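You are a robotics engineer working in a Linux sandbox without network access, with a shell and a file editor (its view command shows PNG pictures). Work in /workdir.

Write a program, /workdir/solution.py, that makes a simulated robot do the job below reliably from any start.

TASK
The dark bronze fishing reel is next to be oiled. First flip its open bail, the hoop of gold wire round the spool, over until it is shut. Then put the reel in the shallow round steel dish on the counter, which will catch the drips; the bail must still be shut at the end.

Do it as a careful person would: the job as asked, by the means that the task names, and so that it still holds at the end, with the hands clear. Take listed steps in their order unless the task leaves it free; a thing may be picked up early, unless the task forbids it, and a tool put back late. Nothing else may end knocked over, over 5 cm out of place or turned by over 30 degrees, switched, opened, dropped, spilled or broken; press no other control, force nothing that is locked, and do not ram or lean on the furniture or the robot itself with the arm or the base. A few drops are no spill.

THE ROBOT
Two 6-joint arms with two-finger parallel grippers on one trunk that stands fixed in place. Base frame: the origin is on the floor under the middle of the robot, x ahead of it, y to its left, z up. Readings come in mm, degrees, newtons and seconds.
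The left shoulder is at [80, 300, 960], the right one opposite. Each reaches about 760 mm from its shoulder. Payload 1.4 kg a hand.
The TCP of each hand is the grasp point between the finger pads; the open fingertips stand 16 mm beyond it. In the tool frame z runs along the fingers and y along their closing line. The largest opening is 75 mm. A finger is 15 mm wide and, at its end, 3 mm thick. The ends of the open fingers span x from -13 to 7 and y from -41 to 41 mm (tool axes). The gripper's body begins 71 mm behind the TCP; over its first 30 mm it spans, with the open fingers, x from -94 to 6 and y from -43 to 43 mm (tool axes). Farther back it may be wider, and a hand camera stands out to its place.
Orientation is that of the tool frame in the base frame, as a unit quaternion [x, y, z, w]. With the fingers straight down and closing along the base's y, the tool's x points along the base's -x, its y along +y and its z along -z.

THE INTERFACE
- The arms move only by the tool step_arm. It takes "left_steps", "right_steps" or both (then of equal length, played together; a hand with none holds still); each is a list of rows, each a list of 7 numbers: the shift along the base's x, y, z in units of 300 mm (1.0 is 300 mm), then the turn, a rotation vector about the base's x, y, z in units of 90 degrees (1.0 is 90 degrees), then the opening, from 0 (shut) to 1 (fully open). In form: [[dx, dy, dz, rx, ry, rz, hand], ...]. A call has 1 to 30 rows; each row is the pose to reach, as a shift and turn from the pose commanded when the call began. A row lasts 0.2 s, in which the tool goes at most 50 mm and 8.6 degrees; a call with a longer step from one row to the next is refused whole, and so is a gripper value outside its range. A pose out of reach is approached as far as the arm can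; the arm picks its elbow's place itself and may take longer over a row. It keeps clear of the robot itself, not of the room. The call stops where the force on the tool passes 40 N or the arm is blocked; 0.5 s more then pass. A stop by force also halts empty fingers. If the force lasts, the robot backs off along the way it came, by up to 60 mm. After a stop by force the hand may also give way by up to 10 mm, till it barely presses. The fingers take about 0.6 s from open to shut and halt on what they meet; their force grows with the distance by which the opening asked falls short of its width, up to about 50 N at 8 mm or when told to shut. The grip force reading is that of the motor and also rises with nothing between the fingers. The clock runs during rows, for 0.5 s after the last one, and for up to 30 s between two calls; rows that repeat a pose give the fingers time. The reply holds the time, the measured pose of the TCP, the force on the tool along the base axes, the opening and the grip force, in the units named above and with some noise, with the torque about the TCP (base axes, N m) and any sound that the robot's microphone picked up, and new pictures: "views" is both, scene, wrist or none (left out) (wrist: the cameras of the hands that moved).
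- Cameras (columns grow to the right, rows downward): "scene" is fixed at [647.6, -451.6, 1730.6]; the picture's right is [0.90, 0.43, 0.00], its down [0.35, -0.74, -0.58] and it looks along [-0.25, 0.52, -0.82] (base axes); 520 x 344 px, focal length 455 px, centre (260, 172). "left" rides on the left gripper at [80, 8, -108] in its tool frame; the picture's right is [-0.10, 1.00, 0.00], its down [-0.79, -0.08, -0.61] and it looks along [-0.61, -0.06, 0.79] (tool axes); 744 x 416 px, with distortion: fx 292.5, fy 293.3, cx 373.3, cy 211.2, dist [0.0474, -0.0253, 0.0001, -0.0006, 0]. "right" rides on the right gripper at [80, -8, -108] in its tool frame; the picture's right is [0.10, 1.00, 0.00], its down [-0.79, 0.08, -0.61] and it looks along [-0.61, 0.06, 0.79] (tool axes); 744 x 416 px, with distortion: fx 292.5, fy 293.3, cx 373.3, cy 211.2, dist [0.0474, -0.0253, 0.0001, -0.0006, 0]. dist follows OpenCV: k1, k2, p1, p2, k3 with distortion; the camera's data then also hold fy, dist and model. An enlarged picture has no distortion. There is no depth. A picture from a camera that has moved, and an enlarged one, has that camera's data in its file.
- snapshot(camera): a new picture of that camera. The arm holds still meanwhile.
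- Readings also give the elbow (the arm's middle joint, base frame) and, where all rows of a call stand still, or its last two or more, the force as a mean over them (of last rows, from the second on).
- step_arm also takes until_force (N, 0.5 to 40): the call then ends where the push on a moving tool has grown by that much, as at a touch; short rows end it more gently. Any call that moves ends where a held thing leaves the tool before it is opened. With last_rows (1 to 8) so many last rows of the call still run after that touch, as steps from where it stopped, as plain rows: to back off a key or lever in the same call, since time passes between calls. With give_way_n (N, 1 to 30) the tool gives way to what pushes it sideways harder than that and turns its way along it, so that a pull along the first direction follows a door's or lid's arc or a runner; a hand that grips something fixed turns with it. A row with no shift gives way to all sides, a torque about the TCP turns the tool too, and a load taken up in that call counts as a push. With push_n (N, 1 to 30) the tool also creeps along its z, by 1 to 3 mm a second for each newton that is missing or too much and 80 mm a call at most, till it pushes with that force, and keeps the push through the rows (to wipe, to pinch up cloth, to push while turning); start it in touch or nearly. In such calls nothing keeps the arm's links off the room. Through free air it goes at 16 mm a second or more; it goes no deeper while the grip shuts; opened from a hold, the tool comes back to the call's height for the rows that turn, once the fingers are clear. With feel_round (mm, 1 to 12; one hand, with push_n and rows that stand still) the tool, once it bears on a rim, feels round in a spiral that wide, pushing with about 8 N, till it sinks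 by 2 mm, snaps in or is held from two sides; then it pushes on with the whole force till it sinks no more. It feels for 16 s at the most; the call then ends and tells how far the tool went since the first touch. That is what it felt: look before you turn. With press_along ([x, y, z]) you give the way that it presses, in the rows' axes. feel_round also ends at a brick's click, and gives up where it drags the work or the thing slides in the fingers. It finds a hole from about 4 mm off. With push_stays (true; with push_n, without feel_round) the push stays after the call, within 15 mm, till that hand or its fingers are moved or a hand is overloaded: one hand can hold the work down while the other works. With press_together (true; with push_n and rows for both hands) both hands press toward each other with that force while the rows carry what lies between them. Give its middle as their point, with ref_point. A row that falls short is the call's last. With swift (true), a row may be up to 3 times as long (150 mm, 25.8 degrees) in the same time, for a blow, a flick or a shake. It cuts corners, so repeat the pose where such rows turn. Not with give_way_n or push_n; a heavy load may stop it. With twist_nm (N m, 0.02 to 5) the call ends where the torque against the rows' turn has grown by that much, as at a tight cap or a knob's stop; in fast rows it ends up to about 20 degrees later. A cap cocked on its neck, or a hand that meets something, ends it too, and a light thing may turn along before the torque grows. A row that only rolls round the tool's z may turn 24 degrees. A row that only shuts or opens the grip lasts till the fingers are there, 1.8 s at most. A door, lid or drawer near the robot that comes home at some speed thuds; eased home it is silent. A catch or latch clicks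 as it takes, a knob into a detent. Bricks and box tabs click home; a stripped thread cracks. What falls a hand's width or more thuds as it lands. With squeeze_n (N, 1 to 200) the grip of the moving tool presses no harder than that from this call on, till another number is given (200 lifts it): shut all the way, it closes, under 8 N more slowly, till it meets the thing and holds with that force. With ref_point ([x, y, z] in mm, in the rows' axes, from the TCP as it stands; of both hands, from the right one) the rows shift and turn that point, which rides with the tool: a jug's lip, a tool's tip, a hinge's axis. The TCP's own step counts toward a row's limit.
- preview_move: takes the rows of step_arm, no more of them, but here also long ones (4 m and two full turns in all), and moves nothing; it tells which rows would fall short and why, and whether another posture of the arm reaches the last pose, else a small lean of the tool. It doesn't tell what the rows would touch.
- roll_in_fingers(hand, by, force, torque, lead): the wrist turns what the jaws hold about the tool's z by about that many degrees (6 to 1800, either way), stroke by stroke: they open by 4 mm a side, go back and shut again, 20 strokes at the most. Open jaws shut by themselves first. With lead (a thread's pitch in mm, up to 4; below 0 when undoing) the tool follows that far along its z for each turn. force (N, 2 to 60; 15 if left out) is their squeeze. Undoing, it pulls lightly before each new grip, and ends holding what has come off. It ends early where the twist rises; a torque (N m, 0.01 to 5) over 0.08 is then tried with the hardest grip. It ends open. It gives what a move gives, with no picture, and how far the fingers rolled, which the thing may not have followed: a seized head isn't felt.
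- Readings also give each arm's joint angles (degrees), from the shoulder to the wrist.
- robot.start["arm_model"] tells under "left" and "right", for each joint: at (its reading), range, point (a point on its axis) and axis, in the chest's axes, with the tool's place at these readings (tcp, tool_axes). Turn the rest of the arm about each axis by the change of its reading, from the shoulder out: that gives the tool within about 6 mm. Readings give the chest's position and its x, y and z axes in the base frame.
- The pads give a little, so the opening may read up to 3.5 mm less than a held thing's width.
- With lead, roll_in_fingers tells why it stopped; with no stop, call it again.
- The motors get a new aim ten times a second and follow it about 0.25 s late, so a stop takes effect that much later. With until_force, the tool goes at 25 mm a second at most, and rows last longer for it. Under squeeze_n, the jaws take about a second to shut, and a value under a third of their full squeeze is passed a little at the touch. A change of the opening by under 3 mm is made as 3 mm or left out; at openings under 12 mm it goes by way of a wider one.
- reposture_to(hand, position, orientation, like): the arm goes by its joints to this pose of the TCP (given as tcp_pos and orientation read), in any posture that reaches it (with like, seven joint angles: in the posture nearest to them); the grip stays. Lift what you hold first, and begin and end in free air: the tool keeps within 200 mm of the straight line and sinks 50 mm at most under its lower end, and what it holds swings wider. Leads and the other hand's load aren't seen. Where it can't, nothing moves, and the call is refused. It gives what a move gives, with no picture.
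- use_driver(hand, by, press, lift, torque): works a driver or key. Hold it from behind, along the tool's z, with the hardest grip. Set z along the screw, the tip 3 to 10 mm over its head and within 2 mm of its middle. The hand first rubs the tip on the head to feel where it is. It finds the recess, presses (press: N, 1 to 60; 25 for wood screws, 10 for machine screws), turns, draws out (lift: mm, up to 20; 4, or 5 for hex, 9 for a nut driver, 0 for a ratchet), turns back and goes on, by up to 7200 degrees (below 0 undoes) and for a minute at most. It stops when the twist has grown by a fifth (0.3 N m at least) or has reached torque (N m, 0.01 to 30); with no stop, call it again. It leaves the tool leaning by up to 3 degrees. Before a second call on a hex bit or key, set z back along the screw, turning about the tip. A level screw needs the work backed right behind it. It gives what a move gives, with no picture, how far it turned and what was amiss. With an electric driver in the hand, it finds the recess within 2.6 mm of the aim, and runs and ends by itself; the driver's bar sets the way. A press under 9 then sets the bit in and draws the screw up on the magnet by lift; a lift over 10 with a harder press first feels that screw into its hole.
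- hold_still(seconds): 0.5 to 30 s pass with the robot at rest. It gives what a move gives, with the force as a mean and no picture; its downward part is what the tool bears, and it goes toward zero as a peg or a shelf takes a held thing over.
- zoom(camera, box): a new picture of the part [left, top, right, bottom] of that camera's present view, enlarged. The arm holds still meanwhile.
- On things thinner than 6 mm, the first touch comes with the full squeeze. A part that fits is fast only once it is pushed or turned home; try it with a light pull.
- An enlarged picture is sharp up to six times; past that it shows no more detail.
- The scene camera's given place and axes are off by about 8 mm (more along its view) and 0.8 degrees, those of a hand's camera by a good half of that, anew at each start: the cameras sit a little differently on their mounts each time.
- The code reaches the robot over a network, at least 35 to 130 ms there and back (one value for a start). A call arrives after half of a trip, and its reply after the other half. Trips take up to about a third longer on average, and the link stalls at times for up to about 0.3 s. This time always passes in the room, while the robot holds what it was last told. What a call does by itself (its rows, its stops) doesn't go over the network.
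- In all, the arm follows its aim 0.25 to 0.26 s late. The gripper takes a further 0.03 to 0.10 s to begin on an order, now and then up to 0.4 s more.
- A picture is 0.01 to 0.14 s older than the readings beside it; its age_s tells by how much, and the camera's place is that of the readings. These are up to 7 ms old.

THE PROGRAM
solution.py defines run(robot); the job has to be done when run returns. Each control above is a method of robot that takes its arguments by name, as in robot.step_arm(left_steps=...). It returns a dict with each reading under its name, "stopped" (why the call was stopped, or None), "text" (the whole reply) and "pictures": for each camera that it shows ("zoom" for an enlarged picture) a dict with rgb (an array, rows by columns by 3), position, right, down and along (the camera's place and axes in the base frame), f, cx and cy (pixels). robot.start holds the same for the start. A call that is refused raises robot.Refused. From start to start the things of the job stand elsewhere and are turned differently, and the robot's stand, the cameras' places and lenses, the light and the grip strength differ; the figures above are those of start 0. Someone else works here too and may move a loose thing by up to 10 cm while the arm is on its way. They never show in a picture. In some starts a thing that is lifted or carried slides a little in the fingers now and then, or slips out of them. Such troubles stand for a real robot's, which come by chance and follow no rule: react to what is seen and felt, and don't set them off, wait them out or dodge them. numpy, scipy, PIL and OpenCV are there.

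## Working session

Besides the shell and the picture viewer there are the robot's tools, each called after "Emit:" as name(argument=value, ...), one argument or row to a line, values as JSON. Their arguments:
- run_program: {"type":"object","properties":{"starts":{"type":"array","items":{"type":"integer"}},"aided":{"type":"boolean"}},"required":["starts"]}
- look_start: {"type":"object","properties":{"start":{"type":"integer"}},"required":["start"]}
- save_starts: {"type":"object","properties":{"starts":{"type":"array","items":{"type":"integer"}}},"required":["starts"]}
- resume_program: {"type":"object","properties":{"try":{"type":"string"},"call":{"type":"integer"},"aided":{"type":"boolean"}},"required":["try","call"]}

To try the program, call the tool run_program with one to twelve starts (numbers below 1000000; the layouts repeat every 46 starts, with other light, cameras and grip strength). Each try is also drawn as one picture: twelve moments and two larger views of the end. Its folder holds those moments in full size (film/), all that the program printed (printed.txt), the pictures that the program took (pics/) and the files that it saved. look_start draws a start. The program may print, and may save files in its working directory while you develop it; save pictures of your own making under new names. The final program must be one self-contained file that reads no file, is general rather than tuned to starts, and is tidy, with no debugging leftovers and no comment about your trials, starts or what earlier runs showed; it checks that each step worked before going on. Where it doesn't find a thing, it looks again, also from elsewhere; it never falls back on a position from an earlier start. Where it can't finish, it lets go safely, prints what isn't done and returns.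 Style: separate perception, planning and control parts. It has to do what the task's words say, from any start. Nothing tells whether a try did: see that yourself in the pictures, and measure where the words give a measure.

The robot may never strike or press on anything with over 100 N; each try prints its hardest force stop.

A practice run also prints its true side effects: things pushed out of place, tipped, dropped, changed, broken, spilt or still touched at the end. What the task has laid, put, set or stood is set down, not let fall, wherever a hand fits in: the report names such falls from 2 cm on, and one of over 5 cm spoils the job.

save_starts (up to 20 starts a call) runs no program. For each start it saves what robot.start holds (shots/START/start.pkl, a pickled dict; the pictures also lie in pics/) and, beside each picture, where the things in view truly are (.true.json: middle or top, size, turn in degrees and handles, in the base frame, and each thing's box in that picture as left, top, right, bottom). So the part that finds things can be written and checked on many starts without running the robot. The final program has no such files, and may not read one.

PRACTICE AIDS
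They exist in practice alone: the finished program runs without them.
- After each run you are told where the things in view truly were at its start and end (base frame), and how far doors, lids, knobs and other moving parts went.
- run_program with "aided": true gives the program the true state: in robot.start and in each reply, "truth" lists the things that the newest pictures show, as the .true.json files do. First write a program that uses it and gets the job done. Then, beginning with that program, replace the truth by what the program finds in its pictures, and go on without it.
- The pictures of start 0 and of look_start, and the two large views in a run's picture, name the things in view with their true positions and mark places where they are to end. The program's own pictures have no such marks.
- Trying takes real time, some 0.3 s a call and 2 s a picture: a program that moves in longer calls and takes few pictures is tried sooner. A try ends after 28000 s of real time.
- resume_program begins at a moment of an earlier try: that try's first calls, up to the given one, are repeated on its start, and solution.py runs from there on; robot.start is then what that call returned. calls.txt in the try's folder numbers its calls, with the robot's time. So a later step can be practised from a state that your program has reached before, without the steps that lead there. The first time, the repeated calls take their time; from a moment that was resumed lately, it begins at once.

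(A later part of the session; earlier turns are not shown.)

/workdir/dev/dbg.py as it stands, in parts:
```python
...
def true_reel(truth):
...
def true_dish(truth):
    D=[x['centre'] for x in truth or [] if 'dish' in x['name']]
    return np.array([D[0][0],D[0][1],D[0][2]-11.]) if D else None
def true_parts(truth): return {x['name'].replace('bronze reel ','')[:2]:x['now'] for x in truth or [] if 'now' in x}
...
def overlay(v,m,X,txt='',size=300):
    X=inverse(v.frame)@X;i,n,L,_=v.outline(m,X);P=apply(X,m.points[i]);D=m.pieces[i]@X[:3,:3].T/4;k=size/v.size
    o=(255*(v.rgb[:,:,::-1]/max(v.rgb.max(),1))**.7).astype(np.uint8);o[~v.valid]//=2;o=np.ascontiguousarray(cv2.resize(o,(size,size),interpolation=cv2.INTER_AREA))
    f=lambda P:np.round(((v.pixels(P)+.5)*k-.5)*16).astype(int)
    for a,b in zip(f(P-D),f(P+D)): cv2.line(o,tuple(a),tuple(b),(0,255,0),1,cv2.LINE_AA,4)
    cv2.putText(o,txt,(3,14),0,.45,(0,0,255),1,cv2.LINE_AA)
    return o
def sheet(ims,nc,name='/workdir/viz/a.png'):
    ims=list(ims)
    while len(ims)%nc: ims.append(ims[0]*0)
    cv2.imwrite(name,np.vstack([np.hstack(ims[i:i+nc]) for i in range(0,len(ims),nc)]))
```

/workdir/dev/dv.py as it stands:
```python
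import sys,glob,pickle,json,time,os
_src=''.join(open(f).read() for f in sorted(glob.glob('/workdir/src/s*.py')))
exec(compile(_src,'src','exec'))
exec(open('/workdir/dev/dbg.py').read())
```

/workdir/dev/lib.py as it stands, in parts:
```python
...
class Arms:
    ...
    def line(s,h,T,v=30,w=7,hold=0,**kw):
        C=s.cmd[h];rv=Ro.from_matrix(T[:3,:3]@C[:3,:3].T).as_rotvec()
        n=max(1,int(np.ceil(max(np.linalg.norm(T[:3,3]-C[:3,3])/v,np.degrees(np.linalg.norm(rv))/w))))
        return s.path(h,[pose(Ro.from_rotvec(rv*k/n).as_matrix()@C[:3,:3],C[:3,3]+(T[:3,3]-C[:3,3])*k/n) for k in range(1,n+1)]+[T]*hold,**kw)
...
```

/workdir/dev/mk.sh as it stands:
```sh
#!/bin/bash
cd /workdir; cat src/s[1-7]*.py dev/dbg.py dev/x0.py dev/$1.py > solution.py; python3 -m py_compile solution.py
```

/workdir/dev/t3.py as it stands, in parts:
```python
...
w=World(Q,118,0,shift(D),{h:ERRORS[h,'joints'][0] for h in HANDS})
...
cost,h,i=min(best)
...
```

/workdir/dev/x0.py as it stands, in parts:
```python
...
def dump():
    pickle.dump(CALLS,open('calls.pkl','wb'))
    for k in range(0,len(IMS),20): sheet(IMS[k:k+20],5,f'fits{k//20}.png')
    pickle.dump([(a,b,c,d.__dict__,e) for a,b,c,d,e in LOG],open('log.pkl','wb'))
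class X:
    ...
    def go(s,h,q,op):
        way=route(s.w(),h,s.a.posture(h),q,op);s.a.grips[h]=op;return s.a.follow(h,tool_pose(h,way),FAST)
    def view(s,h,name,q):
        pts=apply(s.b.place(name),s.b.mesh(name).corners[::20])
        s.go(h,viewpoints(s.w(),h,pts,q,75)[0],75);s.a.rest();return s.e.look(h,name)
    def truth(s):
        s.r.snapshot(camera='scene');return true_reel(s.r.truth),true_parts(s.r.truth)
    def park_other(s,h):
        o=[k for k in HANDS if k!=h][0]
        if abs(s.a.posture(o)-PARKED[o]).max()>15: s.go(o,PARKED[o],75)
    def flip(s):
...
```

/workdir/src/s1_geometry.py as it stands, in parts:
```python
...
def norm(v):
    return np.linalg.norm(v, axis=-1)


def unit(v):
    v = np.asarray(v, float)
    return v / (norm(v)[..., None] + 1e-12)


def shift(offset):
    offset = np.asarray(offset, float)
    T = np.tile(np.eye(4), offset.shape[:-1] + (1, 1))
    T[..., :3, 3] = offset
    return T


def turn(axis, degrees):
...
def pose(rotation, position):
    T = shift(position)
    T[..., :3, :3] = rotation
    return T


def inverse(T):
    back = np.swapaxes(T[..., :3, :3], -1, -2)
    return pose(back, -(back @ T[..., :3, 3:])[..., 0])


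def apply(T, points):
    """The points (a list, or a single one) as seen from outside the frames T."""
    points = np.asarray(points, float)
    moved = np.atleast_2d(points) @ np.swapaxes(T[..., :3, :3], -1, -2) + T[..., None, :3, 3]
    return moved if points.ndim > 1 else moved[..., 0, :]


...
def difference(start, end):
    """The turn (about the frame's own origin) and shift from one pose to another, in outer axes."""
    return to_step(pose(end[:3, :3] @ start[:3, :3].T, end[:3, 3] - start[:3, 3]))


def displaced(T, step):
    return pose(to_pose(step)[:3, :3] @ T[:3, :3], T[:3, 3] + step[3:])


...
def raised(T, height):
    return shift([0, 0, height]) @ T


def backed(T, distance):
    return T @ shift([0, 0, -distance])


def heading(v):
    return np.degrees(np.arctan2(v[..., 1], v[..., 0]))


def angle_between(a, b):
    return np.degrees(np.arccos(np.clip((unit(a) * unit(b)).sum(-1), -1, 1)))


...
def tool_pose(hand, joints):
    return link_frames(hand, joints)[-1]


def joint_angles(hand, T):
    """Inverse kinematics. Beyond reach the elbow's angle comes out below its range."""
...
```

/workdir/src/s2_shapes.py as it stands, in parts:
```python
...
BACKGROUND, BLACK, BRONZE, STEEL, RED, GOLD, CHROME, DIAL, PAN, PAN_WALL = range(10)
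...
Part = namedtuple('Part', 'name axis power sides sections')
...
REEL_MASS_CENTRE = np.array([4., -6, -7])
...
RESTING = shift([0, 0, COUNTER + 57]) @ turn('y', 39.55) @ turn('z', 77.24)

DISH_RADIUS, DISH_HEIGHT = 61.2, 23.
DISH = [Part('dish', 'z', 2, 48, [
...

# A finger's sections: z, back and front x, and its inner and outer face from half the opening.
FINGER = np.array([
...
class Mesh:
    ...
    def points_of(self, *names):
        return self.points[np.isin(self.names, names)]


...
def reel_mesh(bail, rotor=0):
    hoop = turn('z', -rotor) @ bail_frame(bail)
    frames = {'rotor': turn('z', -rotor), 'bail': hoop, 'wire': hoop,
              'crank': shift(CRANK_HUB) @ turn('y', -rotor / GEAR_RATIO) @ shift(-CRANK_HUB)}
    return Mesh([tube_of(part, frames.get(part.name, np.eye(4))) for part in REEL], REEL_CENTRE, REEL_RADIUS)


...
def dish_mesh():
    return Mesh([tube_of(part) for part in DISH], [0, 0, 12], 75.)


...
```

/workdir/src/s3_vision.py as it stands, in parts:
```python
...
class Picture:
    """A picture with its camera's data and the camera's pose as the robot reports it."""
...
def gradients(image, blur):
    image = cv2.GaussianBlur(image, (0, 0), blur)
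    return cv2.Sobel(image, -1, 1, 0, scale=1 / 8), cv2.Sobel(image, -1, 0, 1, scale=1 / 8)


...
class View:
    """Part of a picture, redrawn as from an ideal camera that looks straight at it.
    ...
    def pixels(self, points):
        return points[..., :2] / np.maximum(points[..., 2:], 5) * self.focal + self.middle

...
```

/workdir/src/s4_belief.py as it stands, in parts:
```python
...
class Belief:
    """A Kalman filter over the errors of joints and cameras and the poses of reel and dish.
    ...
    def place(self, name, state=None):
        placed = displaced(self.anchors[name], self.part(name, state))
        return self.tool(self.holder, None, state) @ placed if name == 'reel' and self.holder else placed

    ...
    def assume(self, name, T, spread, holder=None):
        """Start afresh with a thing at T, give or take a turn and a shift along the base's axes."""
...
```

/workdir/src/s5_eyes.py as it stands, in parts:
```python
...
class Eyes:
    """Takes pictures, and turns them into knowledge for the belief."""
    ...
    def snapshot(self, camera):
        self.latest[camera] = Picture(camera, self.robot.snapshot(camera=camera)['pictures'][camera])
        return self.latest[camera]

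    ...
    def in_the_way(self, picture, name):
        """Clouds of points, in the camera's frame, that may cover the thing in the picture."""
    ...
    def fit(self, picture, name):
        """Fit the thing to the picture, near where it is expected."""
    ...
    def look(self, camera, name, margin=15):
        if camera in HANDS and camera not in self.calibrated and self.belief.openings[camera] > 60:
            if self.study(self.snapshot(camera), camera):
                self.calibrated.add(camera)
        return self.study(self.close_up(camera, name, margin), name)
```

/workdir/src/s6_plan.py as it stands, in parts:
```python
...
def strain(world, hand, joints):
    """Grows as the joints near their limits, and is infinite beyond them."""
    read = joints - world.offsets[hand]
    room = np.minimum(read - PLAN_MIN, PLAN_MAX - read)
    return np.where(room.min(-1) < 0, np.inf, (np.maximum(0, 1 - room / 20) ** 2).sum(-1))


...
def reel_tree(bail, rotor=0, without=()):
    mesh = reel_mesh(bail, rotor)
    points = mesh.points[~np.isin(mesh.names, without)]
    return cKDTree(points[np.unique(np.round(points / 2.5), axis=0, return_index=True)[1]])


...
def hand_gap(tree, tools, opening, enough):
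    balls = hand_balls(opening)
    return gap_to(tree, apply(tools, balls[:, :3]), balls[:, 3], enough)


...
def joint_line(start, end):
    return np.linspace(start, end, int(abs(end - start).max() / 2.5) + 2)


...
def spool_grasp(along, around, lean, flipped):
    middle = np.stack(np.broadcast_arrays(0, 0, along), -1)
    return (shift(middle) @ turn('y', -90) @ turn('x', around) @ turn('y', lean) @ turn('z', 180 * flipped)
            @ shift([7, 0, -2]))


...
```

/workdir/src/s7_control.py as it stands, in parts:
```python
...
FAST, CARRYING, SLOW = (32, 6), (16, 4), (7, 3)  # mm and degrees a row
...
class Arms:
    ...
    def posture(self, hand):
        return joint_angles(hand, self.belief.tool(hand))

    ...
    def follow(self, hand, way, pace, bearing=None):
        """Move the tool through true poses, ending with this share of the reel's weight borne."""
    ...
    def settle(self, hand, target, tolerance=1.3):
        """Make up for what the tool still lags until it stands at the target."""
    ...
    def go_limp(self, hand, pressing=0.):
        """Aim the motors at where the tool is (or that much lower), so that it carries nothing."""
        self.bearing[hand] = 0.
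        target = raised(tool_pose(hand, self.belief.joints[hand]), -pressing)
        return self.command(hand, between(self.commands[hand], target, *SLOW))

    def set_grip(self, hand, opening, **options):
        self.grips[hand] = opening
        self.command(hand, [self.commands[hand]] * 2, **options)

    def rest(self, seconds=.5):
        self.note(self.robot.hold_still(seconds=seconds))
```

View /workdir/viz/a.png

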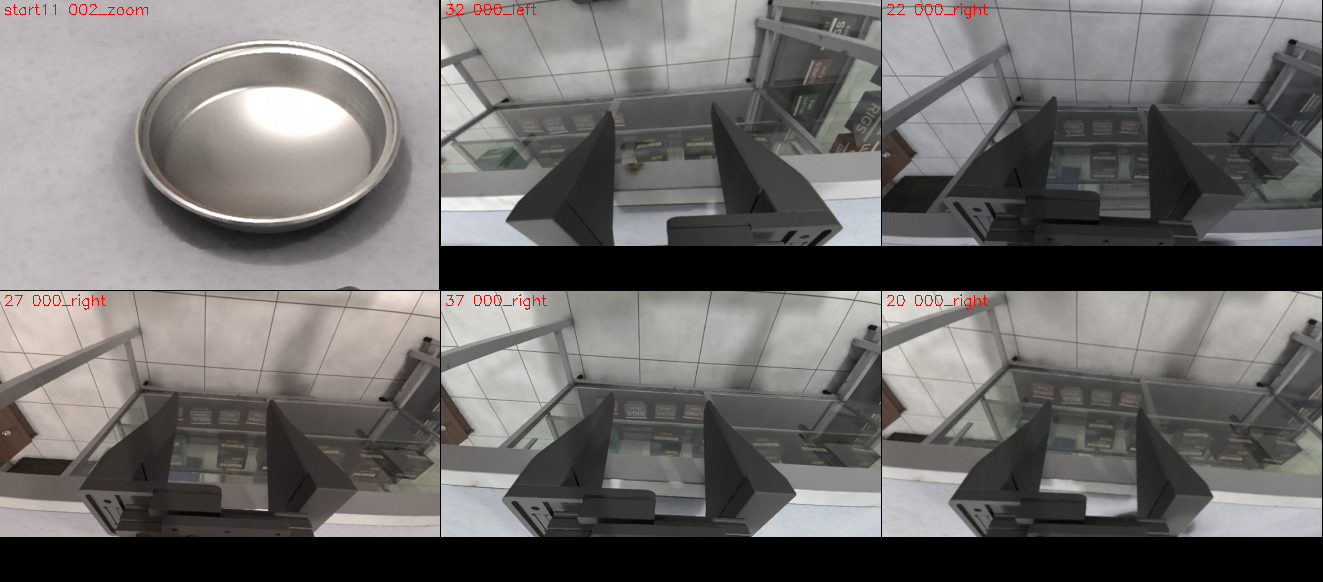

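```bash
cd /workdir; cat > dev/t4.py <<'E'
exec(open('/workdir/dev/dv.py').read())
from scipy.optimize import minimize
out=[];maps=[]
for f in sorted(glob.glob('runs/*/log.pkl')):
    for i,(cam,data,name,bd,tr) in enumerate(pickle.load(open(f,'rb'))):
        if name!='dish' or cam=='scene' or bd['holder']: continue
        b=Belief();b.__dict__.update(bd)
        class R: start={'pictures':{'scene':data}}
        e=Eyes(R,b);p=Picture(cam,data);fit,v=e.fit(p,'dish')
        X=fit.pose;el=np.degrees(np.arcsin(-unit(X[:3,3])@X[:3,2]))
        print(f,i,round(fit.quality,2),round(el),round(norm(X[:3,3])))
        v=View(p,apply(X,[0,0,12]),75,.3,e.in_the_way(p,'dish'));Xv=inverse(v.frame)@X
        gx,gy=gradients(v.tones[:,:,0],1.)
        rs=np.arange(42,66,.25);zs=np.arange(28,-4,-.25);th=np.radians(np.arange(0,360,2))
        P=np.stack(np.broadcast_arrays(rs[None,:,None]*np.cos(th),rs[None,:,None]*np.sin(th),zs[:,None,None]),-1)
        px=v.pixels(apply(Xv,P.reshape(-1,3))).reshape(-1,len(th),2).astype(np.float32)
        t=np.roll(px,-1,1)-np.roll(px,1,1);n=unit(np.stack([t[...,1],-t[...,0]],-1))
        g=(cv2.remap(gx,px,None,1)*n[...,0]+cv2.remap(gy,px,None,1)*n[...,1])*cv2.remap(v.valid.astype(np.float32),px,None,1)
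        M=np.tanh(g/.02).mean(1).reshape(len(zs),len(rs))
        im=cv2.applyColorMap(np.clip(128+170*M,0,255).astype(np.uint8),cv2.COLORMAP_JET);im=cv2.resize(im,(384,512))
        for r in (45,50,55,60): cv2.line(im,((r-42)*16,0),((r-42)*16,512),(0,0,0),1)
        for z in (0,5,10,15,20,25): cv2.line(im,(0,(28-z)*16),(384,(28-z)*16),(0,0,0),1)
        out.append(np.vstack([im,overlay(v,dish_mesh(),X,size=384)]))
sheet(out[:4],min(4,len(out)))
E
python3 dev/t4.py
```

```text
runs/015_start28/log.pkl 4 0.36 61 223
runs/015_start28/log.pkl 5 0.27 54 240
```

View /workdir/viz/a.png

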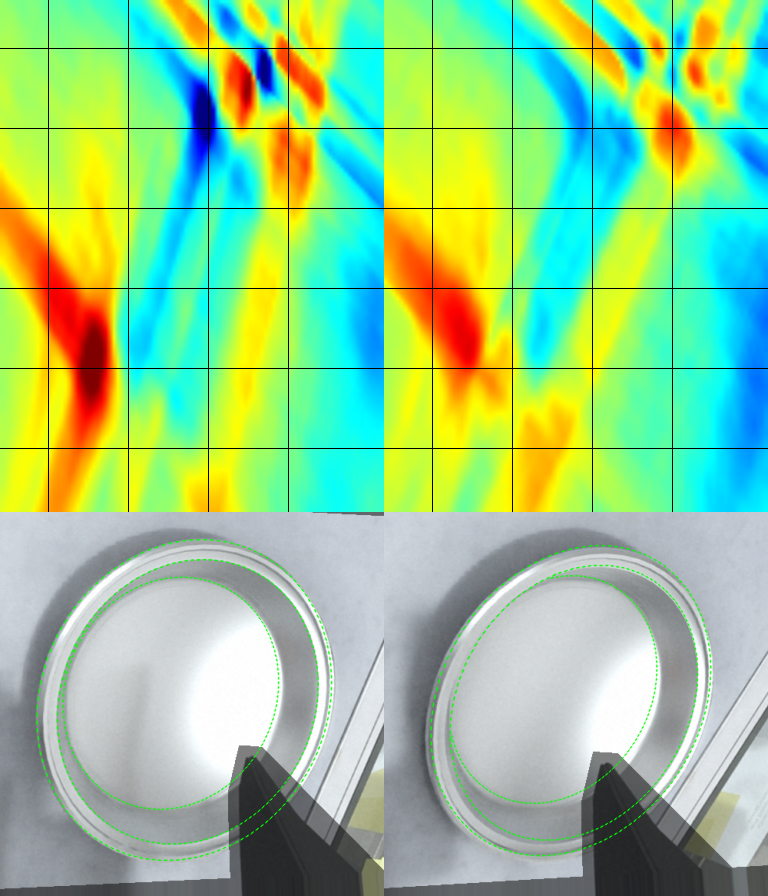

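```bash
cd /workdir; python3 - <<'E'
p='src/s2_shapes.py';s=open(p).read()
a=s.index('DISH_RADIUS, DISH_HEIGHT');b=s.index("# A finger's sections")
s=s[:a]+'''DISH_RADIUS, DISH_HEIGHT, DISH_FLOOR = 61., 23., 5.5
DISH = [Part('dish', 'z', 2, 48, [
    (0, 0, z, r, r, material) for z, r, material in [
        (0, 47, PAN_WALL), (19, 55.5, PAN_WALL), (19.8, 60, PAN_WALL), (21.4, DISH_RADIUS, PAN),
        (DISH_HEIGHT, 59.8, PAN), (22, 56.5, PAN), (20.5, 54.7, PAN_WALL), (DISH_FLOOR, 47.8, PAN),
        (DISH_FLOOR, 1, PAN)]])]

'''+s[b:]
open(p,'w').write(s)
E
python3 dev/t4.py; ls runs/*start11/pics | head -20
```

```text
runs/015_start28/log.pkl 4 0.41 61 223
runs/015_start28/log.pkl 5 0.32 54 240
runs/009_start11/pics:
000_left.json
000_left.png
000_right.json
000_right.png
000_scene.json
000_scene.png
001_zoom.json
001_zoom.png
002_zoom.json
002_zoom.png
010_zoom.json
010_zoom.png
019_zoom.json
019_zoom.png
027_zoom.json
027_zoom.png
036_zoom.json
036_zoom.png
045_zoom.json
```

View /workdir/viz/a.png

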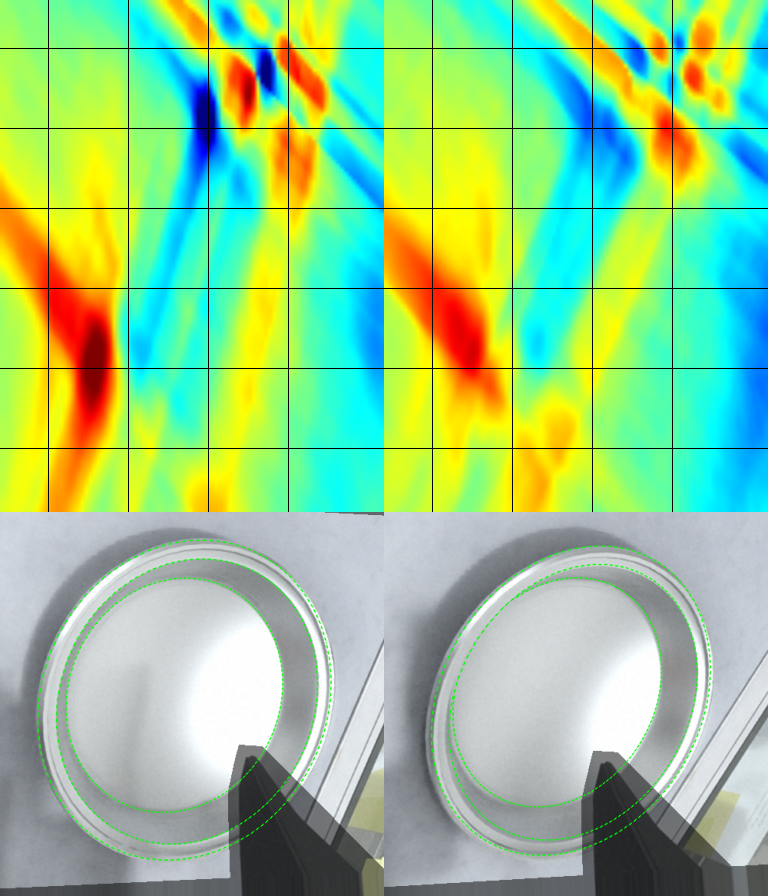

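```bash
cd /workdir; grep -il goal -r shots/0 start0 runs/015_start28 | head; python3 - <<'E'
import json,glob
for f in glob.glob('shots/0/pics/*scene.true.json'):
    d=json.load(open(f))
    for t in (d if isinstance(d,list) else d['things']):
        if 'dish' in t['name'] or t['name']=='bronze reel' or 'goal' in t['name']: print(t)
E
cat > dev/t5.py <<'E'
exec(open('/workdir/dev/dv.py').read())
from scipy.optimize import minimize
m=reel_mesh(0,0);idx=np.unique(np.round(m.points/2),axis=0,return_index=True)[1];P=m.points[idx]-REEL_MASS_CENTRE;N=m.names[idx].copy().astype('U8');N[(N=='crank')&(m.points[idx,1]<-66)]='grip'
H=lambda r:np.interp(r,[0,47.8,54.7,56.5,59.8,61,62.5],[5.5,5.5,20.5,22,23,21.4,0])
def height(R,c):
    W=P@R.T;r=norm(W[:,:2]+c);g=H(r)-W[:,2];return g,r
rng=np.random.default_rng(int(sys.argv[1]));res=[]
t0=time.time()
while time.time()-t0<200:
    R0=Rotation.random(random_state=rng).as_matrix();c=rng.normal(0,14,2)
    if norm(c)>32: continue
    R=R0;h=height(R,c)[0].max()
    for step in (6,3,1.5,.7):
        for it in range(60):
            a=rng.uniform(0,2*np.pi)+np.arange(10)*np.pi/5
            C=[Rotation.from_rotvec([step*np.cos(x),step*np.sin(x),0],degrees=True).as_matrix()@R for x in a];hs=[height(x,c)[0].max() for x in C]
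            if min(hs)<h-1e-3: h=min(hs);R=C[int(np.argmin(hs))]
            elif rng.random()<.4: break
    g,r=height(R,c);k=g>h-.8
    sup=sorted({(n,'floor' if x<49 else 'wall' if x<54.5 else 'rim' if x<61.2 else 'edge' if x<62.4 else 'COUNTER') for n,x in zip(N[k],r[k])})
    F=R.T@np.r_[-c,0]
    res.append((R[2],c,h,sup,F))
pickle.dump(res,open(f'viz/rest{sys.argv[1]}.pkl','wb'))
E
python3 dev/t5.py 0 & python3 dev/t5.py 1; wait; python3 - <<'E'
import pickle,numpy as np
np.set_printoptions(precision=2,suppress=True)
res=sum([pickle.load(open(f'/workdir/viz/rest{i}.pkl','rb')) for i in (0,1)],[]);print(len(res))
cl=[]
for r in res:
    for c in cl:
        if c[0][0]@r[0]>np.cos(np.radians(22)): c.append(r);break
    else: cl.append([r])
from collections import Counter
for c in sorted(cl,key=len,reverse=True)[:9]:
    off=[r for r in c if not any(s[1]=='COUNTER' for s in r[3])]
    print(len(c),'up',np.mean([r[0] for r in c],0),'h %.0f'%np.mean([r[2] for r in c]),'carried',len(off))
    for k,v in Counter(' '.join(a+':'+b for a,b in r[3]) for r in c).most_common(4): print('      ',v,k)
E
```

```text
{'name': 'bronze reel', 'centre': [568.0, 61.0, 949.0], 'size': [41.0, 118.0, 125.0], 'yaw': 137.0, 'tilt': 40, 'foot_top_z': [880.0, 1019.0], 'box': [290, 181, 354, 207]}
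{'name': 'parts dish', 'centre': [553.0, -107.0, 911.0], 'size': [124.0, 121.0, 23.0], 'yaw': 4.0, 'tilt': 0, 'foot_top_z': [900.0, 923.0], 'box': [251, 236, 319, 299]}
2642
393 up [0.81 0.34 0.45] h 47 carried 389
       101 body:floor crank:rim rotor:rim
       72 bail:rim body:rim grip:rim
       68 bail:rim body:floor crank:rim
       23 bail:rim body:floor body:wall
276 up [-0.17 -0.89  0.39] h 53 carried 169
       63 body:rim wire:rim
       23 body:floor body:wall foot:COUNTER
       20 body:floor spool:rim stem:rim
       17 body:rim stem:rim wire:rim
254 up [-0.54  0.39 -0.72] h 70 carried 91
       48 crank:rim foot:COUNTER spool:floor
       39 foot:COUNTER grip:rim spool:floor
       25 foot:rim foot:wall
       16 foot:COUNTER grip:rim wire:rim
248 up [-0.25  0.64  0.71] h 57 carried 32
       46 crank:floor foot:COUNTER grip:COUNTER
       41 body:rim foot:COUNTER grip:rim
       24 body:floor crank:rim foot:COUNTER
       19 body:floor crank:floor crank:rim foot:COUNTER
223 up [ 0.29 -0.87  0.32] h 49 carried 158
       31 body:floor spool:rim
       16 body:rim wire:rim
       14 body:floor wire:COUNTER
       12 body:floor body:wall rotor:rim
111 up [ 0.95  0.23 -0.02] h 57 carried 84
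       27 bail:floor bail:wall
       15 bail:floor bail:wall wire:rim
       13 bail:floor body:rim crank:rim
       9 bail:floor bail:wall grip:COUNTER
94 up [ 0.3   0.35 -0.87] h 75 carried 91
       34 bail:rim grip:rim spool:floor
       8 grip:floor grip:wall
       7 grip:floor grip:wall spool:rim
       7 grip:rim spool:floor spool:wall
81 up [0.22 0.71 0.62] h 63 carried 44
       29 grip:floor grip:wall
       15 body:floor crank:floor grip:COUNTER
       11 body:floor body:wall grip:COUNTER
       4 body:floor body:wall
79 up [-0.49 -0.83  0.03] h 64 carried 31
       15 foot:COUNTER wire:floor wire:rim wire:wall
       7 foot:COUNTER wire:rim wire:wall
       7 wire:floor wire:rim wire:wall
       6 foot:rim foot:wall
```

```bash
cd /workdir; cat > dev/t6.py <<'E'
exec(open('/workdir/dev/dv.py').read())
m=reel_mesh(0,0);idx=np.unique(np.round(m.points/1.5),axis=0,return_index=True)[1];P=m.points[idx];N=m.names[idx].copy().astype('U8');N[(N=='crank')&(P[:,1]<-66)]='grip'
G=apply(RESTING,P)-[0,0,900];k=G[:,2]<45;G=G[k];N=N[k];C=apply(RESTING,REEL_MASS_CENTRE)-[0,0,900];G=G-C
H=lambda r:np.interp(r,[0,47.8,54.7,56.5,59.8,61,61.5],[5.5,5.5,20.5,22,23,21.4,0])
A=np.arange(-24,12.1,1.);B=np.arange(-20,20.1,1.)
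Rs=Rotation.from_rotvec(np.stack([*np.meshgrid(-A,B,indexing='ij'),np.zeros((len(A),len(B)))],-1).reshape(-1,3),degrees=True).as_matrix()
W=G@Rs.transpose(0,2,1)
print('rows: dish y; cols: dish x; (dish centre from COM);  B/b body floor/wall, C crank rim, S stem rim, F/f foot rim/wall, _ foot counter, g grip counter')
xs=range(-32,9,4);print('   ',''.join('%-13d'%x for x in xs))
for y in range(12,50,3):
    row=[]
    for x in xs:
        r=norm(W[:,:,:2]-[x,y]);g=H(r)-W[:,:,2];h=g.max(1).reshape(len(A),len(B))
        i,j=24,20
        i=int(np.argmin(abs(A+5)))
        while True:
            a,b=np.unravel_index(np.argmin(np.pad(h,2,constant_values=999)[i:i+5,j:j+5]),(5,5))
            if (a,b)==(2,2): break
            i+=a-2;j+=b-2
        n=i*len(B)+j;t=g[n]>h[i,j]-1.1
        s=set()
        for name,rr in zip(N[t],r[n][t]):
            s.add({'foot':'_','grip':'g'}.get(name,'?') if rr>61.3 else name[0].upper() if rr<48.5 or rr>54.5 else name[0])
        row.append('%-13s'%('TOPPLE' if i<1 else ''.join(sorted(s))+' %d,%d'%(-A[i],B[j])))
    print('%3d'%y,''.join(row))
E
python3 dev/t6.py
```

```text
rows: dish y; cols: dish x; (dish centre from COM);  B/b body floor/wall, C crank rim, S stem rim, F/f foot rim/wall, _ foot counter, g grip counter
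    -32          -28          -24          -20          -16          -12          -8           -4           0            4            8            
 12 C 0,-4       BC 5,-11     BC 4,-7      BC 0,-4      BC 1,-2      BC 2,0       BCg 14,0     BCg 14,0     BCg 14,0     BGb 23,-2    TOPPLE       
 15 TOPPLE       TOPPLE       BC 3,-8      BC -2,-4     BC 3,-3      BC 3,-1      BC 10,0      BCg 14,0     BCg 14,0     TOPPLE       BG 3,8       
 18 TOPPLE       TOPPLE       BC 9,-9      BC 5,-6      BC 4,-4      BC 4,-2      BC 3,0       BCg 14,0     BCbg 14,0    TOPPLE       BG 11,6      
 21 TOPPLE       TOPPLE       TOPPLE       BC 5,-7      BC 4,-5      BC 4,-3      BC 3,-1      BC 11,0      BCg 20,-1    TOPPLE       BGg 5,10     
 24 TOPPLE       TOPPLE       TOPPLE       TOPPLE       BC 10,-6     BC 4,-4      BC 4,-2      BC 11,-1     TOPPLE       Bg 11,8      Bg 10,9      
 27 TOPPLE       TOPPLE       TOPPLE       TOPPLE       TOPPLE       BC 10,-5     BCc 5,-3     BCb 12,-2    TOPPLE       TOPPLE       Bg 11,9      
 30 TOPPLE       TOPPLE       TOPPLE       TOPPLE       TOPPLE       TOPPLE       TOPPLE       TOPPLE       TOPPLE       TOPPLE       Bg 12,9      
 33 TOPPLE       TOPPLE       TOPPLE       TOPPLE       TOPPLE       TOPPLE       TOPPLE       TOPPLE       TOPPLE       Bg 11,9      Bg 3,11      
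 36 TOPPLE       TOPPLE       TOPPLE       TOPPLE       TOPPLE       TOPPLE       TOPPLE       TOPPLE       Bg 14,8      Bg 12,9      Bg 7,10      
 39 TOPPLE       TOPPLE       TOPPLE       TOPPLE       TOPPLE       TOPPLE       TOPPLE       TOPPLE       Bg 10,9      Bg 12,9      Bg 11,9      
 42 TOPPLE       TOPPLE       TOPPLE       TOPPLE       TOPPLE       TOPPLE       TOPPLE       BCg 11,9     BCg 7,10     Bg 12,9      Bg 7,10      
 45 TOPPLE       TOPPLE       TOPPLE       TOPPLE       TOPPLE       TOPPLE       TOPPLE       BCg 12,9     BCg 11,9     BCg 12,9     Bg 12,9      
 48 BCF -9,7     TOPPLE       TOPPLE       TOPPLE       TOPPLE       TOPPLE       TOPPLE       BCg 17,8     BCg 13,9     BCg 12,9     BCg 12,9     
```

```bash
cd /workdir; cat > dev/sim.py <<'E'
exec(open('/workdir/dev/dv.py').read())
m=reel_mesh(0,0);idx=np.unique(np.round(m.points/3),axis=0,return_index=True)[1];PP=m.points[idx];NN=m.names[idx].copy().astype('U8');NN[(NN=='crank')&(PP[:,1]<-66)]='grip'
k_=20;im=np.zeros((60*k_,140*k_),np.uint8);prof=np.array([(0,0),(47,0),(55.5,19),(60,19.8),(61,21.4),(59.8,23),(56.5,22),(54.7,20.5),(47.8,5.5),(0,5.5)])
cv2.fillPoly(im,[np.round((prof+[0,10])*k_).astype(np.int32)],1);im[:10*k_]=1
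SD=(ndimage.distance_transform_edt(im)-ndimage.distance_transform_edt(1-im))/k_;GZ,GR=np.gradient(ndimage.gaussian_filter(SD,6))
def sim(T0,com=REEL_MASS_CENTRE,mu=.6,secs=1.2):
    # T0: reel poses in dish frame; mm, unit mass
    P=PP-com;R=T0[:,:3,:3].copy();c=apply(T0,com);n=len(R);v=np.zeros((n,3));w=np.zeros((n,3));dt=4e-4;I=35.**2
    def contacts(R,c,ii,jj):
        a=np.einsum('nij,nj->ni',R[ii],P[jj]);p=a+c[ii];r=norm(p[:,:2])
        u=np.clip((r*k_).astype(int),0,140*k_-1);z=np.clip(((p[:,2]+10)*k_).astype(int),0,60*k_-1);return a,p,r,u,z,SD[z,u]
    for it in range(int(secs/dt)):
        if it%12==0:
            ii,jj=np.indices((n,len(P))).reshape(2,-1);d=contacts(R,c,ii,jj)[-1];ii,jj=ii[d>-2],jj[d>-2];stick=np.zeros((n,len(P),3)) if it==0 else stick
        a,p,r,u,z,d=contacts(R,c,ii,jj);t=d>0;stick[ii[~t],jj[~t]]=0;i,j,a,p,r,u,z,d=ii[t],jj[t],a[t],p[t],r[t],u[t],z[t],d[t]
        nn=-unit(np.c_[GR[z,u][:,None]*p[:,:2]/r[:,None],GZ[z,u]]);vel=v[i]+np.cross(w[i],a);vn=(vel*nn).sum(1)
        fn=np.maximum(0,2e4*d-40*vn);s=stick[i,j]-(vel-vn[:,None]*nn)*dt*2e4;s-=nn*(s*nn).sum(1)[:,None];s*=np.minimum(1,mu*fn/(norm(s)+1e-9))[:,None];stick[i,j]=s
        f=fn[:,None]*nn+s;F=np.zeros((n,3));M=np.zeros((n,3));np.add.at(F,i,f);np.add.at(M,i,np.cross(a,f))
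        v+=dt*(F+[0,0,-9810]-40*v);w+=dt*(M/I-25*w);c=c+dt*v;R=Rotation.from_rotvec(w*dt).as_matrix()@R
    sup=[{} for _ in range(n)]
    for a_,b_,r_,z_,f_ in zip(i,j,r,p[:,2],f[:,2]):
        key={'foot':'_','grip':'g'}.get(NN[b_],'?') if z_<1 else {'body':'B','crank':'C','stem':'S','foot':'F','grip':'K','rotor':'R','bail':'L','wire':'W','spool':'P','switch':'X'}[NN[b_]]+('' if z_<6.5 else "'" if z_<19.5 else '^')
        sup[a_][key]=sup[a_].get(key,0)+f_/98.1
    return pose(R,c-R@com),sup
def drop(T):
    H=lambda r:np.interp(r,[0,47.8,54.7,56.5,59.8,61,61.5],[5.5,5.5,20.5,22,23,21.4,0])
    W=apply(T,PP);return shift(np.outer((H(norm(W[...,:2]))-W[...,2]).max(1),[0,0,1]))@T
E
cat > dev/t6.py <<'E'
exec(open('/workdir/dev/sim.py').read())
xs=range(-28,5,4);ys=range(4,44,4)
T=drop(np.array([shift([-x,-y,0])@RESTING for y in ys for x in xs]))
Q,sup=sim(T)
print('   ',''.join('%-21d'%x for x in xs))
for a,y in enumerate(ys):
    print('%3d'%y,''.join('%-21s'%(''.join(sorted(sup[n]))+' %d%% %d'%(sum(v for k,v in sup[n].items() if k in '_g?'),angle_between(Q[n,2,:3],RESTING[2,:3]))) for n in range(a*len(xs),(a+1)*len(xs))))
E
time python3 dev/t6.py
```

```text
    -28                  -24                  -20                  -16                  -12                  -8                   -4                   0                    4                    
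  4 BC^_ 10% 5           BC^_ 11% 4           BC^_ 10% 3           BC^ 0% 3             C_ 9% 4              Cg 10% 6             Cg 10% 6             Cg 10% 6             C 0% 6               
  8 BC^_ 10% 6           BC^_ 9% 4            BC^_ 9% 3            BC^_ 10% 3           C 0% 3               CC^_ 10% 5           Cg 10% 6             Cg 10% 6             C_ 10% 6             
 12 BC^_ 10% 6           BC^_ 10% 5           BC^_ 9% 4            BC^_ 9% 3            BCC^_ 10% 3          C_ 9% 4              Cg 10% 6             Cg 10% 6             C 0% 6               
 16 BC^ 0% 7             BC^_ 10% 6           BC^_ 9% 4            BC^_ 10% 3           BC^_ 9% 3            C_ 10% 3             CC^_ 9% 5            Cg 10% 6             B'C_g 19% 6          
 20 BC^_ 10% 8           BC^_ 9% 6            BC^ 0% 5             BC^ 0% 4             BC^_ 10% 3           BC^_ 10% 3           C_ 10% 4             C 0% 6               B'B^_g 60% 7         
 24 BC^_ 9% 10           BC^ 0% 8             BC^ 0% 6             BC^_ 10% 5           BC^_ 10% 3           BC^_ 10% 3           BCC^_ 9% 3           B'C^S^ 0% 7          B^S^g 29% 9          
 28 BC^_ 10% 11          BC^_ 9% 9            BC^_ 9% 7            BC^S^ 0% 5           BC^S^ 0% 4           BC^S^ 0% 2           BB'C^S^ 0% 2         B'B^C^S^ 0% 7        B^S^g 30% 10         
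 32 BC^ 0% 13            BC^S^ 0% 11          BC^S^ 0% 8           BC^S^ 0% 6           BC^S^ 0% 4           BC^S^ 0% 3           B'C^S^ 0% 6          B^C^S^ 0% 10         B^F^g 30% 10         
 36 BC^ 0% 13            BC^F^ 0% 15          BB'C^ 0% 14          BB'C^F^ 0% 13        BB'C^ 0% 12          B^C^F^ 0% 6          B^C^F^ 0% 8          B^C^F^ 0% 9          B^F^g 40% 10         
 40 B'B^C^F'F^ 0% 12     B'C^F^ 0% 8          B'C^F' 0% 3          B'B^C^F^ 0% 1        B^C^F^ 0% 3          B^C^F^ 0% 5          B^C^F^ 0% 7          B^C^F^ 0% 9          B^C^F^ 0% 10         
real	0m22.478s
user	0m22.164s
sys	0m0.477s
```

```bash
cd /workdir; sed -i 's/2e4\*d-40\*vn/2e4*d-80*vn/; s/secs=1.2/secs=1.5/; s/dt=4e-4/dt=3e-4/; s/it%12==0/it%16==0/; s/-40\*v)/-60*v)/; s/M\/I-25\*w/M\/I-45*w/' dev/sim.py; cat > dev/t6.py <<'E'
exec(open('/workdir/dev/sim.py').read())
L=[(x,y) for y in (24,27,30,33,36,39) for x in (-20,-15,-10,-5)]
T=drop(np.array([shift([-x,-y,0])@RESTING for x,y in L]))
Q,sup=sim(T,mu=float(sys.argv[1]))
for l,q,s in zip(L,Q,sup):
    F=shift(q[:3,3]*[1,1,0])@turn('z',heading(q[:3,2]));W=apply(q,PP)
    print(l,'->',apply(inverse(F),[0,0,0])[:2],difference(raised(RESTING,-900),inverse(F)@q)[[0,1,5]],''.join(sorted(s)),'foot %.1f grip %.1f'%(W[NN=='foot',2].min(),W[NN=='grip',2].min()))
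E
python3 dev/t6.py .8 > viz/o1 & python3 dev/t6.py .35 > viz/o2; wait; paste viz/o1 viz/o2
```

```text
(-20, 24) -> [-14.2  21.7] [-4.9 -4.4  7.8] BC^_ foot -0.0 grip 18.0	(-20, 24) -> [-13.8  21.2] [-4.6 -3.5  7.2] BC^_ foot -0.0 grip 16.1
(-15, 24) -> [-11.5  21.6] [-4.2 -2.4  6.5] BC^_ foot -0.0 grip 13.4	(-15, 24) -> [-11.3  21.6] [-4.2 -2.3  6.5] BC^_ foot -0.0 grip 13.2
(-10, 24) -> [-8.2 21.5] [-3.7 -0.6  5.5] BC^_ foot -0.0 grip 9.5	(-10, 24) -> [-7.9 21.4] [-3.6 -0.2  5.2] BC^_ foot -0.0 grip 8.7
(-5, 24) -> [-4.8 21.5] [-3.2  1.   4.4] BC^_ foot -0.0 grip 5.9	(-5, 24) -> [-4.8 21.4] [-3.2  1.2  4.4] BC^_ foot -0.1 grip 5.7
(-20, 27) -> [-12.9  24.6] [-5.2 -5.3  8.2] BC^_ foot -0.0 grip 20.0	(-20, 27) -> [-12.6  24.3] [-5.1 -4.8  8. ] BC^_ foot -0.0 grip 19.0
(-15, 27) -> [-10.3  24.4] [-4.5 -3.3  7.1] BC^_ foot -0.0 grip 15.5	(-15, 27) -> [-10.1  24.3] [-4.5 -3.2  7. ] BC^S^ foot 0.0 grip 15.3
(-10, 27) -> [-7.1 24.8] [-3.4 -1.7  6.1] BC^S^ foot 0.9 grip 11.6	(-10, 27) -> [-6.7 24.6] [-3.2 -1.3  5.8] BC^S^ foot 1.0 grip 10.6
(-5, 27) -> [-5.4 24.3] [-3.2  1.8  5.9] B'C^S^ foot 1.6 grip 6.4	(-5, 27) -> [-5.3 22.3] [-3.3  0.7  4.7] BC^S^_ foot -0.0 grip 6.7
(-20, 30) -> [-11.1  27.5] [-5.3 -6.6  8.9] BC^S^ foot 0.5 grip 22.6	(-20, 30) -> [-10.9  26.7] [-5.5 -5.8  8.5] BC^_ foot -0.0 grip 21.2
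(-15, 30) -> [-8.8 28. ] [-3.7 -4.8  7.9] BC^ foot 1.8 grip 18.1	(-15, 30) -> [-8.3 27.5] [-3.2 -3.7  7.2] BC^ foot 2.1 grip 15.5
(-10, 30) -> [-6.6 27.6] [-2.8 -2.7  6.6] BC^S^ foot 2.2 grip 13.2	(-10, 30) -> [-6.7 27.6] [-2.8 -2.7  6.6] BC^S^ foot 2.2 grip 13.2
(-5, 30) -> [-6.7 26.6] [-3.8  4.2  8.1] B'B^C^S^ foot 3.4 grip 5.7	(-5, 30) -> [-5.7 24.5] [-2.9 -0.6  5.4] BC^ foot 1.2 grip 9.0
(-20, 33) -> [-11.1  27.8] [-5.4 -7.2  9.2] BC^S^ foot 0.7 grip 23.9	(-20, 33) -> [-11.1  26.8] [-5.5 -6.   8.6] BC^_ foot -0.0 grip 21.6
(-15, 33) -> [-13.7  32.6] [ 4.9 -7.   8.4] BC^F^ foot 15.0 grip 18.7	(-15, 33) -> [-9.5 27.5] [-3.6 -4.9  7.9] BC^S^ foot 2.0 grip 18.1
(-10, 33) -> [-7.8 27.1] [-2.8 -3.   6.8] BC^S^ foot 2.4 grip 13.8	(-10, 33) -> [-7.6 27. ] [-2.7 -2.8  6.7] BC^ foot 2.4 grip 13.4
(-5, 33) -> [-10.8  32.8] [ 3.2  5.7 10.7] B^C^F^ foot 18.3 grip 3.2	(-5, 33) -> [-6.  24.3] [-2.8 -0.6  5.4] BC^ foot 1.3 grip 9.0
(-20, 36) -> [-19.3  38.5] [  9.2 -12.   10.7] BB'C^F^ foot 22.3 grip 28.8	(-20, 36) -> [-19.2  36.5] [10.  -9.1  9.4] BC^ foot 23.0 grip 23.0
(-15, 36) -> [-17.6  38.9] [ 6.  -3.  12.6] B'C^F^ foot 21.9 grip 16.8	(-15, 36) -> [-17.4  37.1] [10.1 -7.8  8.8] BC^ foot 23.0 grip 20.3
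(-10, 36) -> [-15.9  38.7] [ 4.2  3.1 13.4] B'B^C^F^ foot 21.8 grip 9.0	(-10, 36) -> [-11.8  32.8] [ 5.3 -5.3  7.5] BC^F^ foot 15.0 grip 15.2
(-5, 36) -> [-13.5  38.6] [ 3.7  6.7 13.3] B^C^F^ foot 22.1 grip 4.3	(-5, 36) -> [-7.  25.8] [-3.  -2.1  6.3] BC^S^ foot 1.6 grip 12.2
(-20, 39) -> [-18.4  40.3] [ 3.2 -5.2 14.5] B'C^F^ foot 18.9 grip 22.4	(-20, 39) -> [-18.4  40.1] [ 3.8 -6.  14.2] B'C^F'F^ foot 19.3 grip 23.2
(-15, 39) -> [-16.8  39.9] [ 1.9  0.2 14.9] B^C^F^ foot 18.5 grip 15.3	(-15, 39) -> [-17.2  39.5] [ 2.5  0.  14.6] B^C^F'F^ foot 19.1 grip 15.0
(-10, 39) -> [-14.9  39.9] [ 1.3  4.4 14.7] B^C^F^ foot 18.5 grip 9.5	(-10, 39) -> [-14.9  39.5] [ 1.8  4.5 14.4] B^C^F^ foot 19.2 grip 8.9
(-5, 39) -> [-12.2  40. ] [ 1.3  7.1 14.4] B^C^F^ foot 19.0 grip 5.7	(-5, 39) -> [-11.9  40.1] [ 1.3  7.3 14.3] B^C^F^ foot 19.2 grip 5.3
```

```bash
cd /workdir; cat > dev/x2.py <<'E'
OFFS=[(-7,21,-3.7,-.5,5.5),(-7,24.5,-3.4,-1.7,6.1),(-7,27,-2.8,-2.7,6.7),(-10,27,-4,-5,8),(-5,26,-3,1,6),(-8,29.5,-1,-3,7.5),(-12,25,-5,-5,8),(-8,32,2,-3,8)]
def lows(Q,ro=0):
    m=reel_mesh(0,ro);return [round(float(apply(Q,P)[:,2].min()-900),1) for P in (m.points_of('body'),m.points_of('foot'),m.points_of('crank')[m.points_of('crank')[:,1]<-70])]
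def run(robot):
  try:
    x=X(robot);b,a,e=x.b,x.a,x.e
    if not x.flip(): return
    h='right';x.park_other(h);b.rotor=round(x.truth()[1]['ro'])
    for off in OFFS:
        Q=b.place('reel');w=x.w();best=[];L=shift([-off[0],-off[1],0])@displaced(RESTING,np.array([off[2],off[3],0,0,0,off[4]]))
        for args in itertools.product([48],[0,180],[-90,-75,-60],[0,1]):
            G=spool_grasp(*args)
            if hand_gap(reel_tree(0),G,75,10)<3.5: continue
            for psi in range(0,360,15):
                Qt=shift([*w.dish[:2,3],0])@turn('z',psi)@L
                c=strain(w,h,joint_angles(h,np.array([Q@G,backed(Q@G,60),raised(Q@G,40),Qt@G,backed(Qt@G,60),raised(Qt@G,40)]))).sum()+abs(args[2]+90)/50+abs((heading(Q[:3,2])-psi+180)%360-180)/200
                best.append((c,args,psi))
        c,args,psi=min(best);G=spool_grasp(*args);Qt=lambda:shift([*b.place('dish')[:2,3],0])@turn('z',psi)@L
        if off==OFFS[0]:
            x.view(h,'dish',joint_angles(h,backed(Qt()@G,60)))
            x.view(h,'reel',joint_angles(h,backed(Q@G,60)))
        x.go(h,joint_angles(h,backed(b.place('reel')@G,60)),75);a.rest();e.look(h,'reel')
        Q=b.place('reel');T=Q@G;a.follow(h,[backed(T,25)],SLOW);a.settle(h,backed(T,25));a.follow(h,[T],SLOW);a.settle(h,T)
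        a.set_grip(h,0);b.assume('reel',Q,(4,4,4,2,2,2),h)
        a.follow(h,[raised(T,3)],SLOW,1.);a.follow(h,[raised(T,40)],SLOW)
        tool=lambda dz:raised(Qt(),dz)@inverse(b.place('reel'))@b.tool(h)
        a.follow(h,tool_pose(h,joint_line(a.posture(h),joint_angles(h,tool(30)))),CARRYING);a.settle(h,tool(30));a.rest()
        s1=e.look(h,'reel');Q4,_=x.truth();D0=true_dish(x.r.truth);err=difference(Q4,b.place('reel'))
        b.assume('reel',Q4,(1,1,1,1,1,1),h);b.assume('dish',shift(D0),(.3,.3,.1,1,1,.7))
        a.follow(h,[tool(12)],SLOW);a.settle(h,tool(12),.9);T=tool(0);a.follow(h,[T],SLOW);d3=difference(T,b.tool(h))
        a.go_limp(h,3);a.go_limp(h);a.set_grip(h,75);d6=difference(T,b.tool(h))
        b.assume('reel',Qt(),(4,4,4,3,3,3));a.follow(h,[backed(b.tool(h),60)],SLOW);a.rest(1)
        Q5,p=x.truth();D=true_dish(x.r.truth);b.rotor=round(p.get('ro',b.rotor))
        F=shift(Q5[:3,3])@turn('z',heading(Q5[:3,2]))
        print(off,s1,'err',err,'down',d3[3:],d6[3:],'\n   got',apply(inverse(F),D)[:2],difference(RESTING,inverse(turn('z',heading(Q5[:3,2])))@Q5)[[0,1,5]],lows(Q5,b.rotor),b.rotor,'dish',(F[:3,:3].T@(D-D0))[:2])
        b.assume('reel',Q5,(2,2,3,3,3,2))
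  finally: dump()
E
dev/mk.sh x2
```

```text
(no output)
```

Emit:
run_program(
  starts=[28],
  aided=true,
)

```text
start 28: the program crashed; ended at 51 s after 20 calls; force stops 0; side effects: none; picture: runs/016_start28/film.png
truly, at the start (base frame, mm): bronze reel bail middle [418.0, 10.0, 987.0], turned to 118.0 degrees (shut 0.0, open 118.0); bronze reel middle [489.0, -6.0, 949.0], turned 32.0 degrees; parts dish middle [506.0, -229.0, 911.0], turned -18.0 degrees; bronze reel anti-reverse switch middle [456.0, 51.0, 944.0], turned to -22.0 degrees (shut -22.0, open 22.0); bronze reel rotor middle [459.0, 19.0, 960.0], turned to -1.7 degrees (shut 0.0, open 360.0); bronze reel spool middle [448.0, 7.0, 980.0], turned 32.0 degrees; bronze reel drag knob middle [435.0, -7.0, 1002.0], turned 32.0 degrees; bronze reel crank middle [438.0, 8.0, 917.0], turned to -0.3 degrees (shut 0.0, open 360.0); bronze reel grip middle [392.0, -21.0, 917.0], turned to 1.9 degrees (shut 0.0, open 360.0)
truly, at the end (base frame, mm): bronze reel bail middle [451.0, 27.0, 1002.0], turned to -0.0 degrees (shut 0.0, open 118.0); bronze reel middle [490.0, -6.0, 949.0], turned 33.0 degrees; parts dish middle [506.0, -229.0, 911.0], turned -18.0 degrees
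truly, parts that move: bronze reel bail turns from 0 (shut) to 118 (open) degrees: 118 at the start, -0 to 118 on the way, -0 at the end; bronze reel anti-reverse switch turns from -22 (shut) to 22 (open) degrees: -22 at the start, -22 to -22 on the way, -22 at the end; bronze reel rotor turns from 0 (shut) to 360 (open) degrees: -1.7 at the start, -1.7 to 8.2 on the way, 8.2 at the end; bronze reel crank turns from 0 (shut) to 360 (open) degrees: -0.3 at the start, -0.3 to 1.6 on the way, 1.6 at the end; bronze reel grip turns from 0 (shut) to 360 (open) degrees: 1.9 at the start, 1.9 to 2.9 on the way, 2.9 at the end; medium silver reel rotor turns from 0 (shut) to 360 (open) degrees: -0 at the start, -0 to -0 on the way, -0 at the end; large silver reel bail turns from 0 (shut) to 118 (open) degrees: -0 at the start, -0 to -0 on the way, -0 at the end
flip left 0.55 {'ba': -0.0, 'ro': 8.2, 'an': -22.0, 'cr': 1.6, 'gr': 2.9, 'me': -0.0, 'la': -0.0} [ 0.  -0.3  0.9  1.   0.   0. ]
Traceback (most recent call last):
  File "solution.py", line 1137, in run
    h='right';x.park_other(h);b.rotor=round(x.truth()[1]['ro'])
                                            ~~~~~~~~~~~~^^^^^^
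KeyError: 'ro'
```

```bash
cd /workdir; python3 - <<'E'
p='dev/x0.py';s=open(p).read()
s=s.replace("""        s.r.snapshot(camera='scene');return true_reel(s.r.truth),true_parts(s.r.truth)""","""        t={}
        for c in ('scene','right','left'):
            t.update({k['name']:k for k in s.r.snapshot(camera=c).get('truth') or []})
            if all(k in t for k in ('bronze reel rotor','bronze reel grip','parts dish','bronze reel bail')): break
        s.r.truth=list(t.values());return true_reel(s.r.truth),true_parts(s.r.truth)""")
open(p,'w').write(s)
p='dev/x2.py';s=open(p).read()
s=s.replace("b.rotor=round(x.truth()[1]['ro'])","b.rotor=9")
open(p,'w').write(s)
E
dev/mk.sh x2
```

```text
(no output)
```

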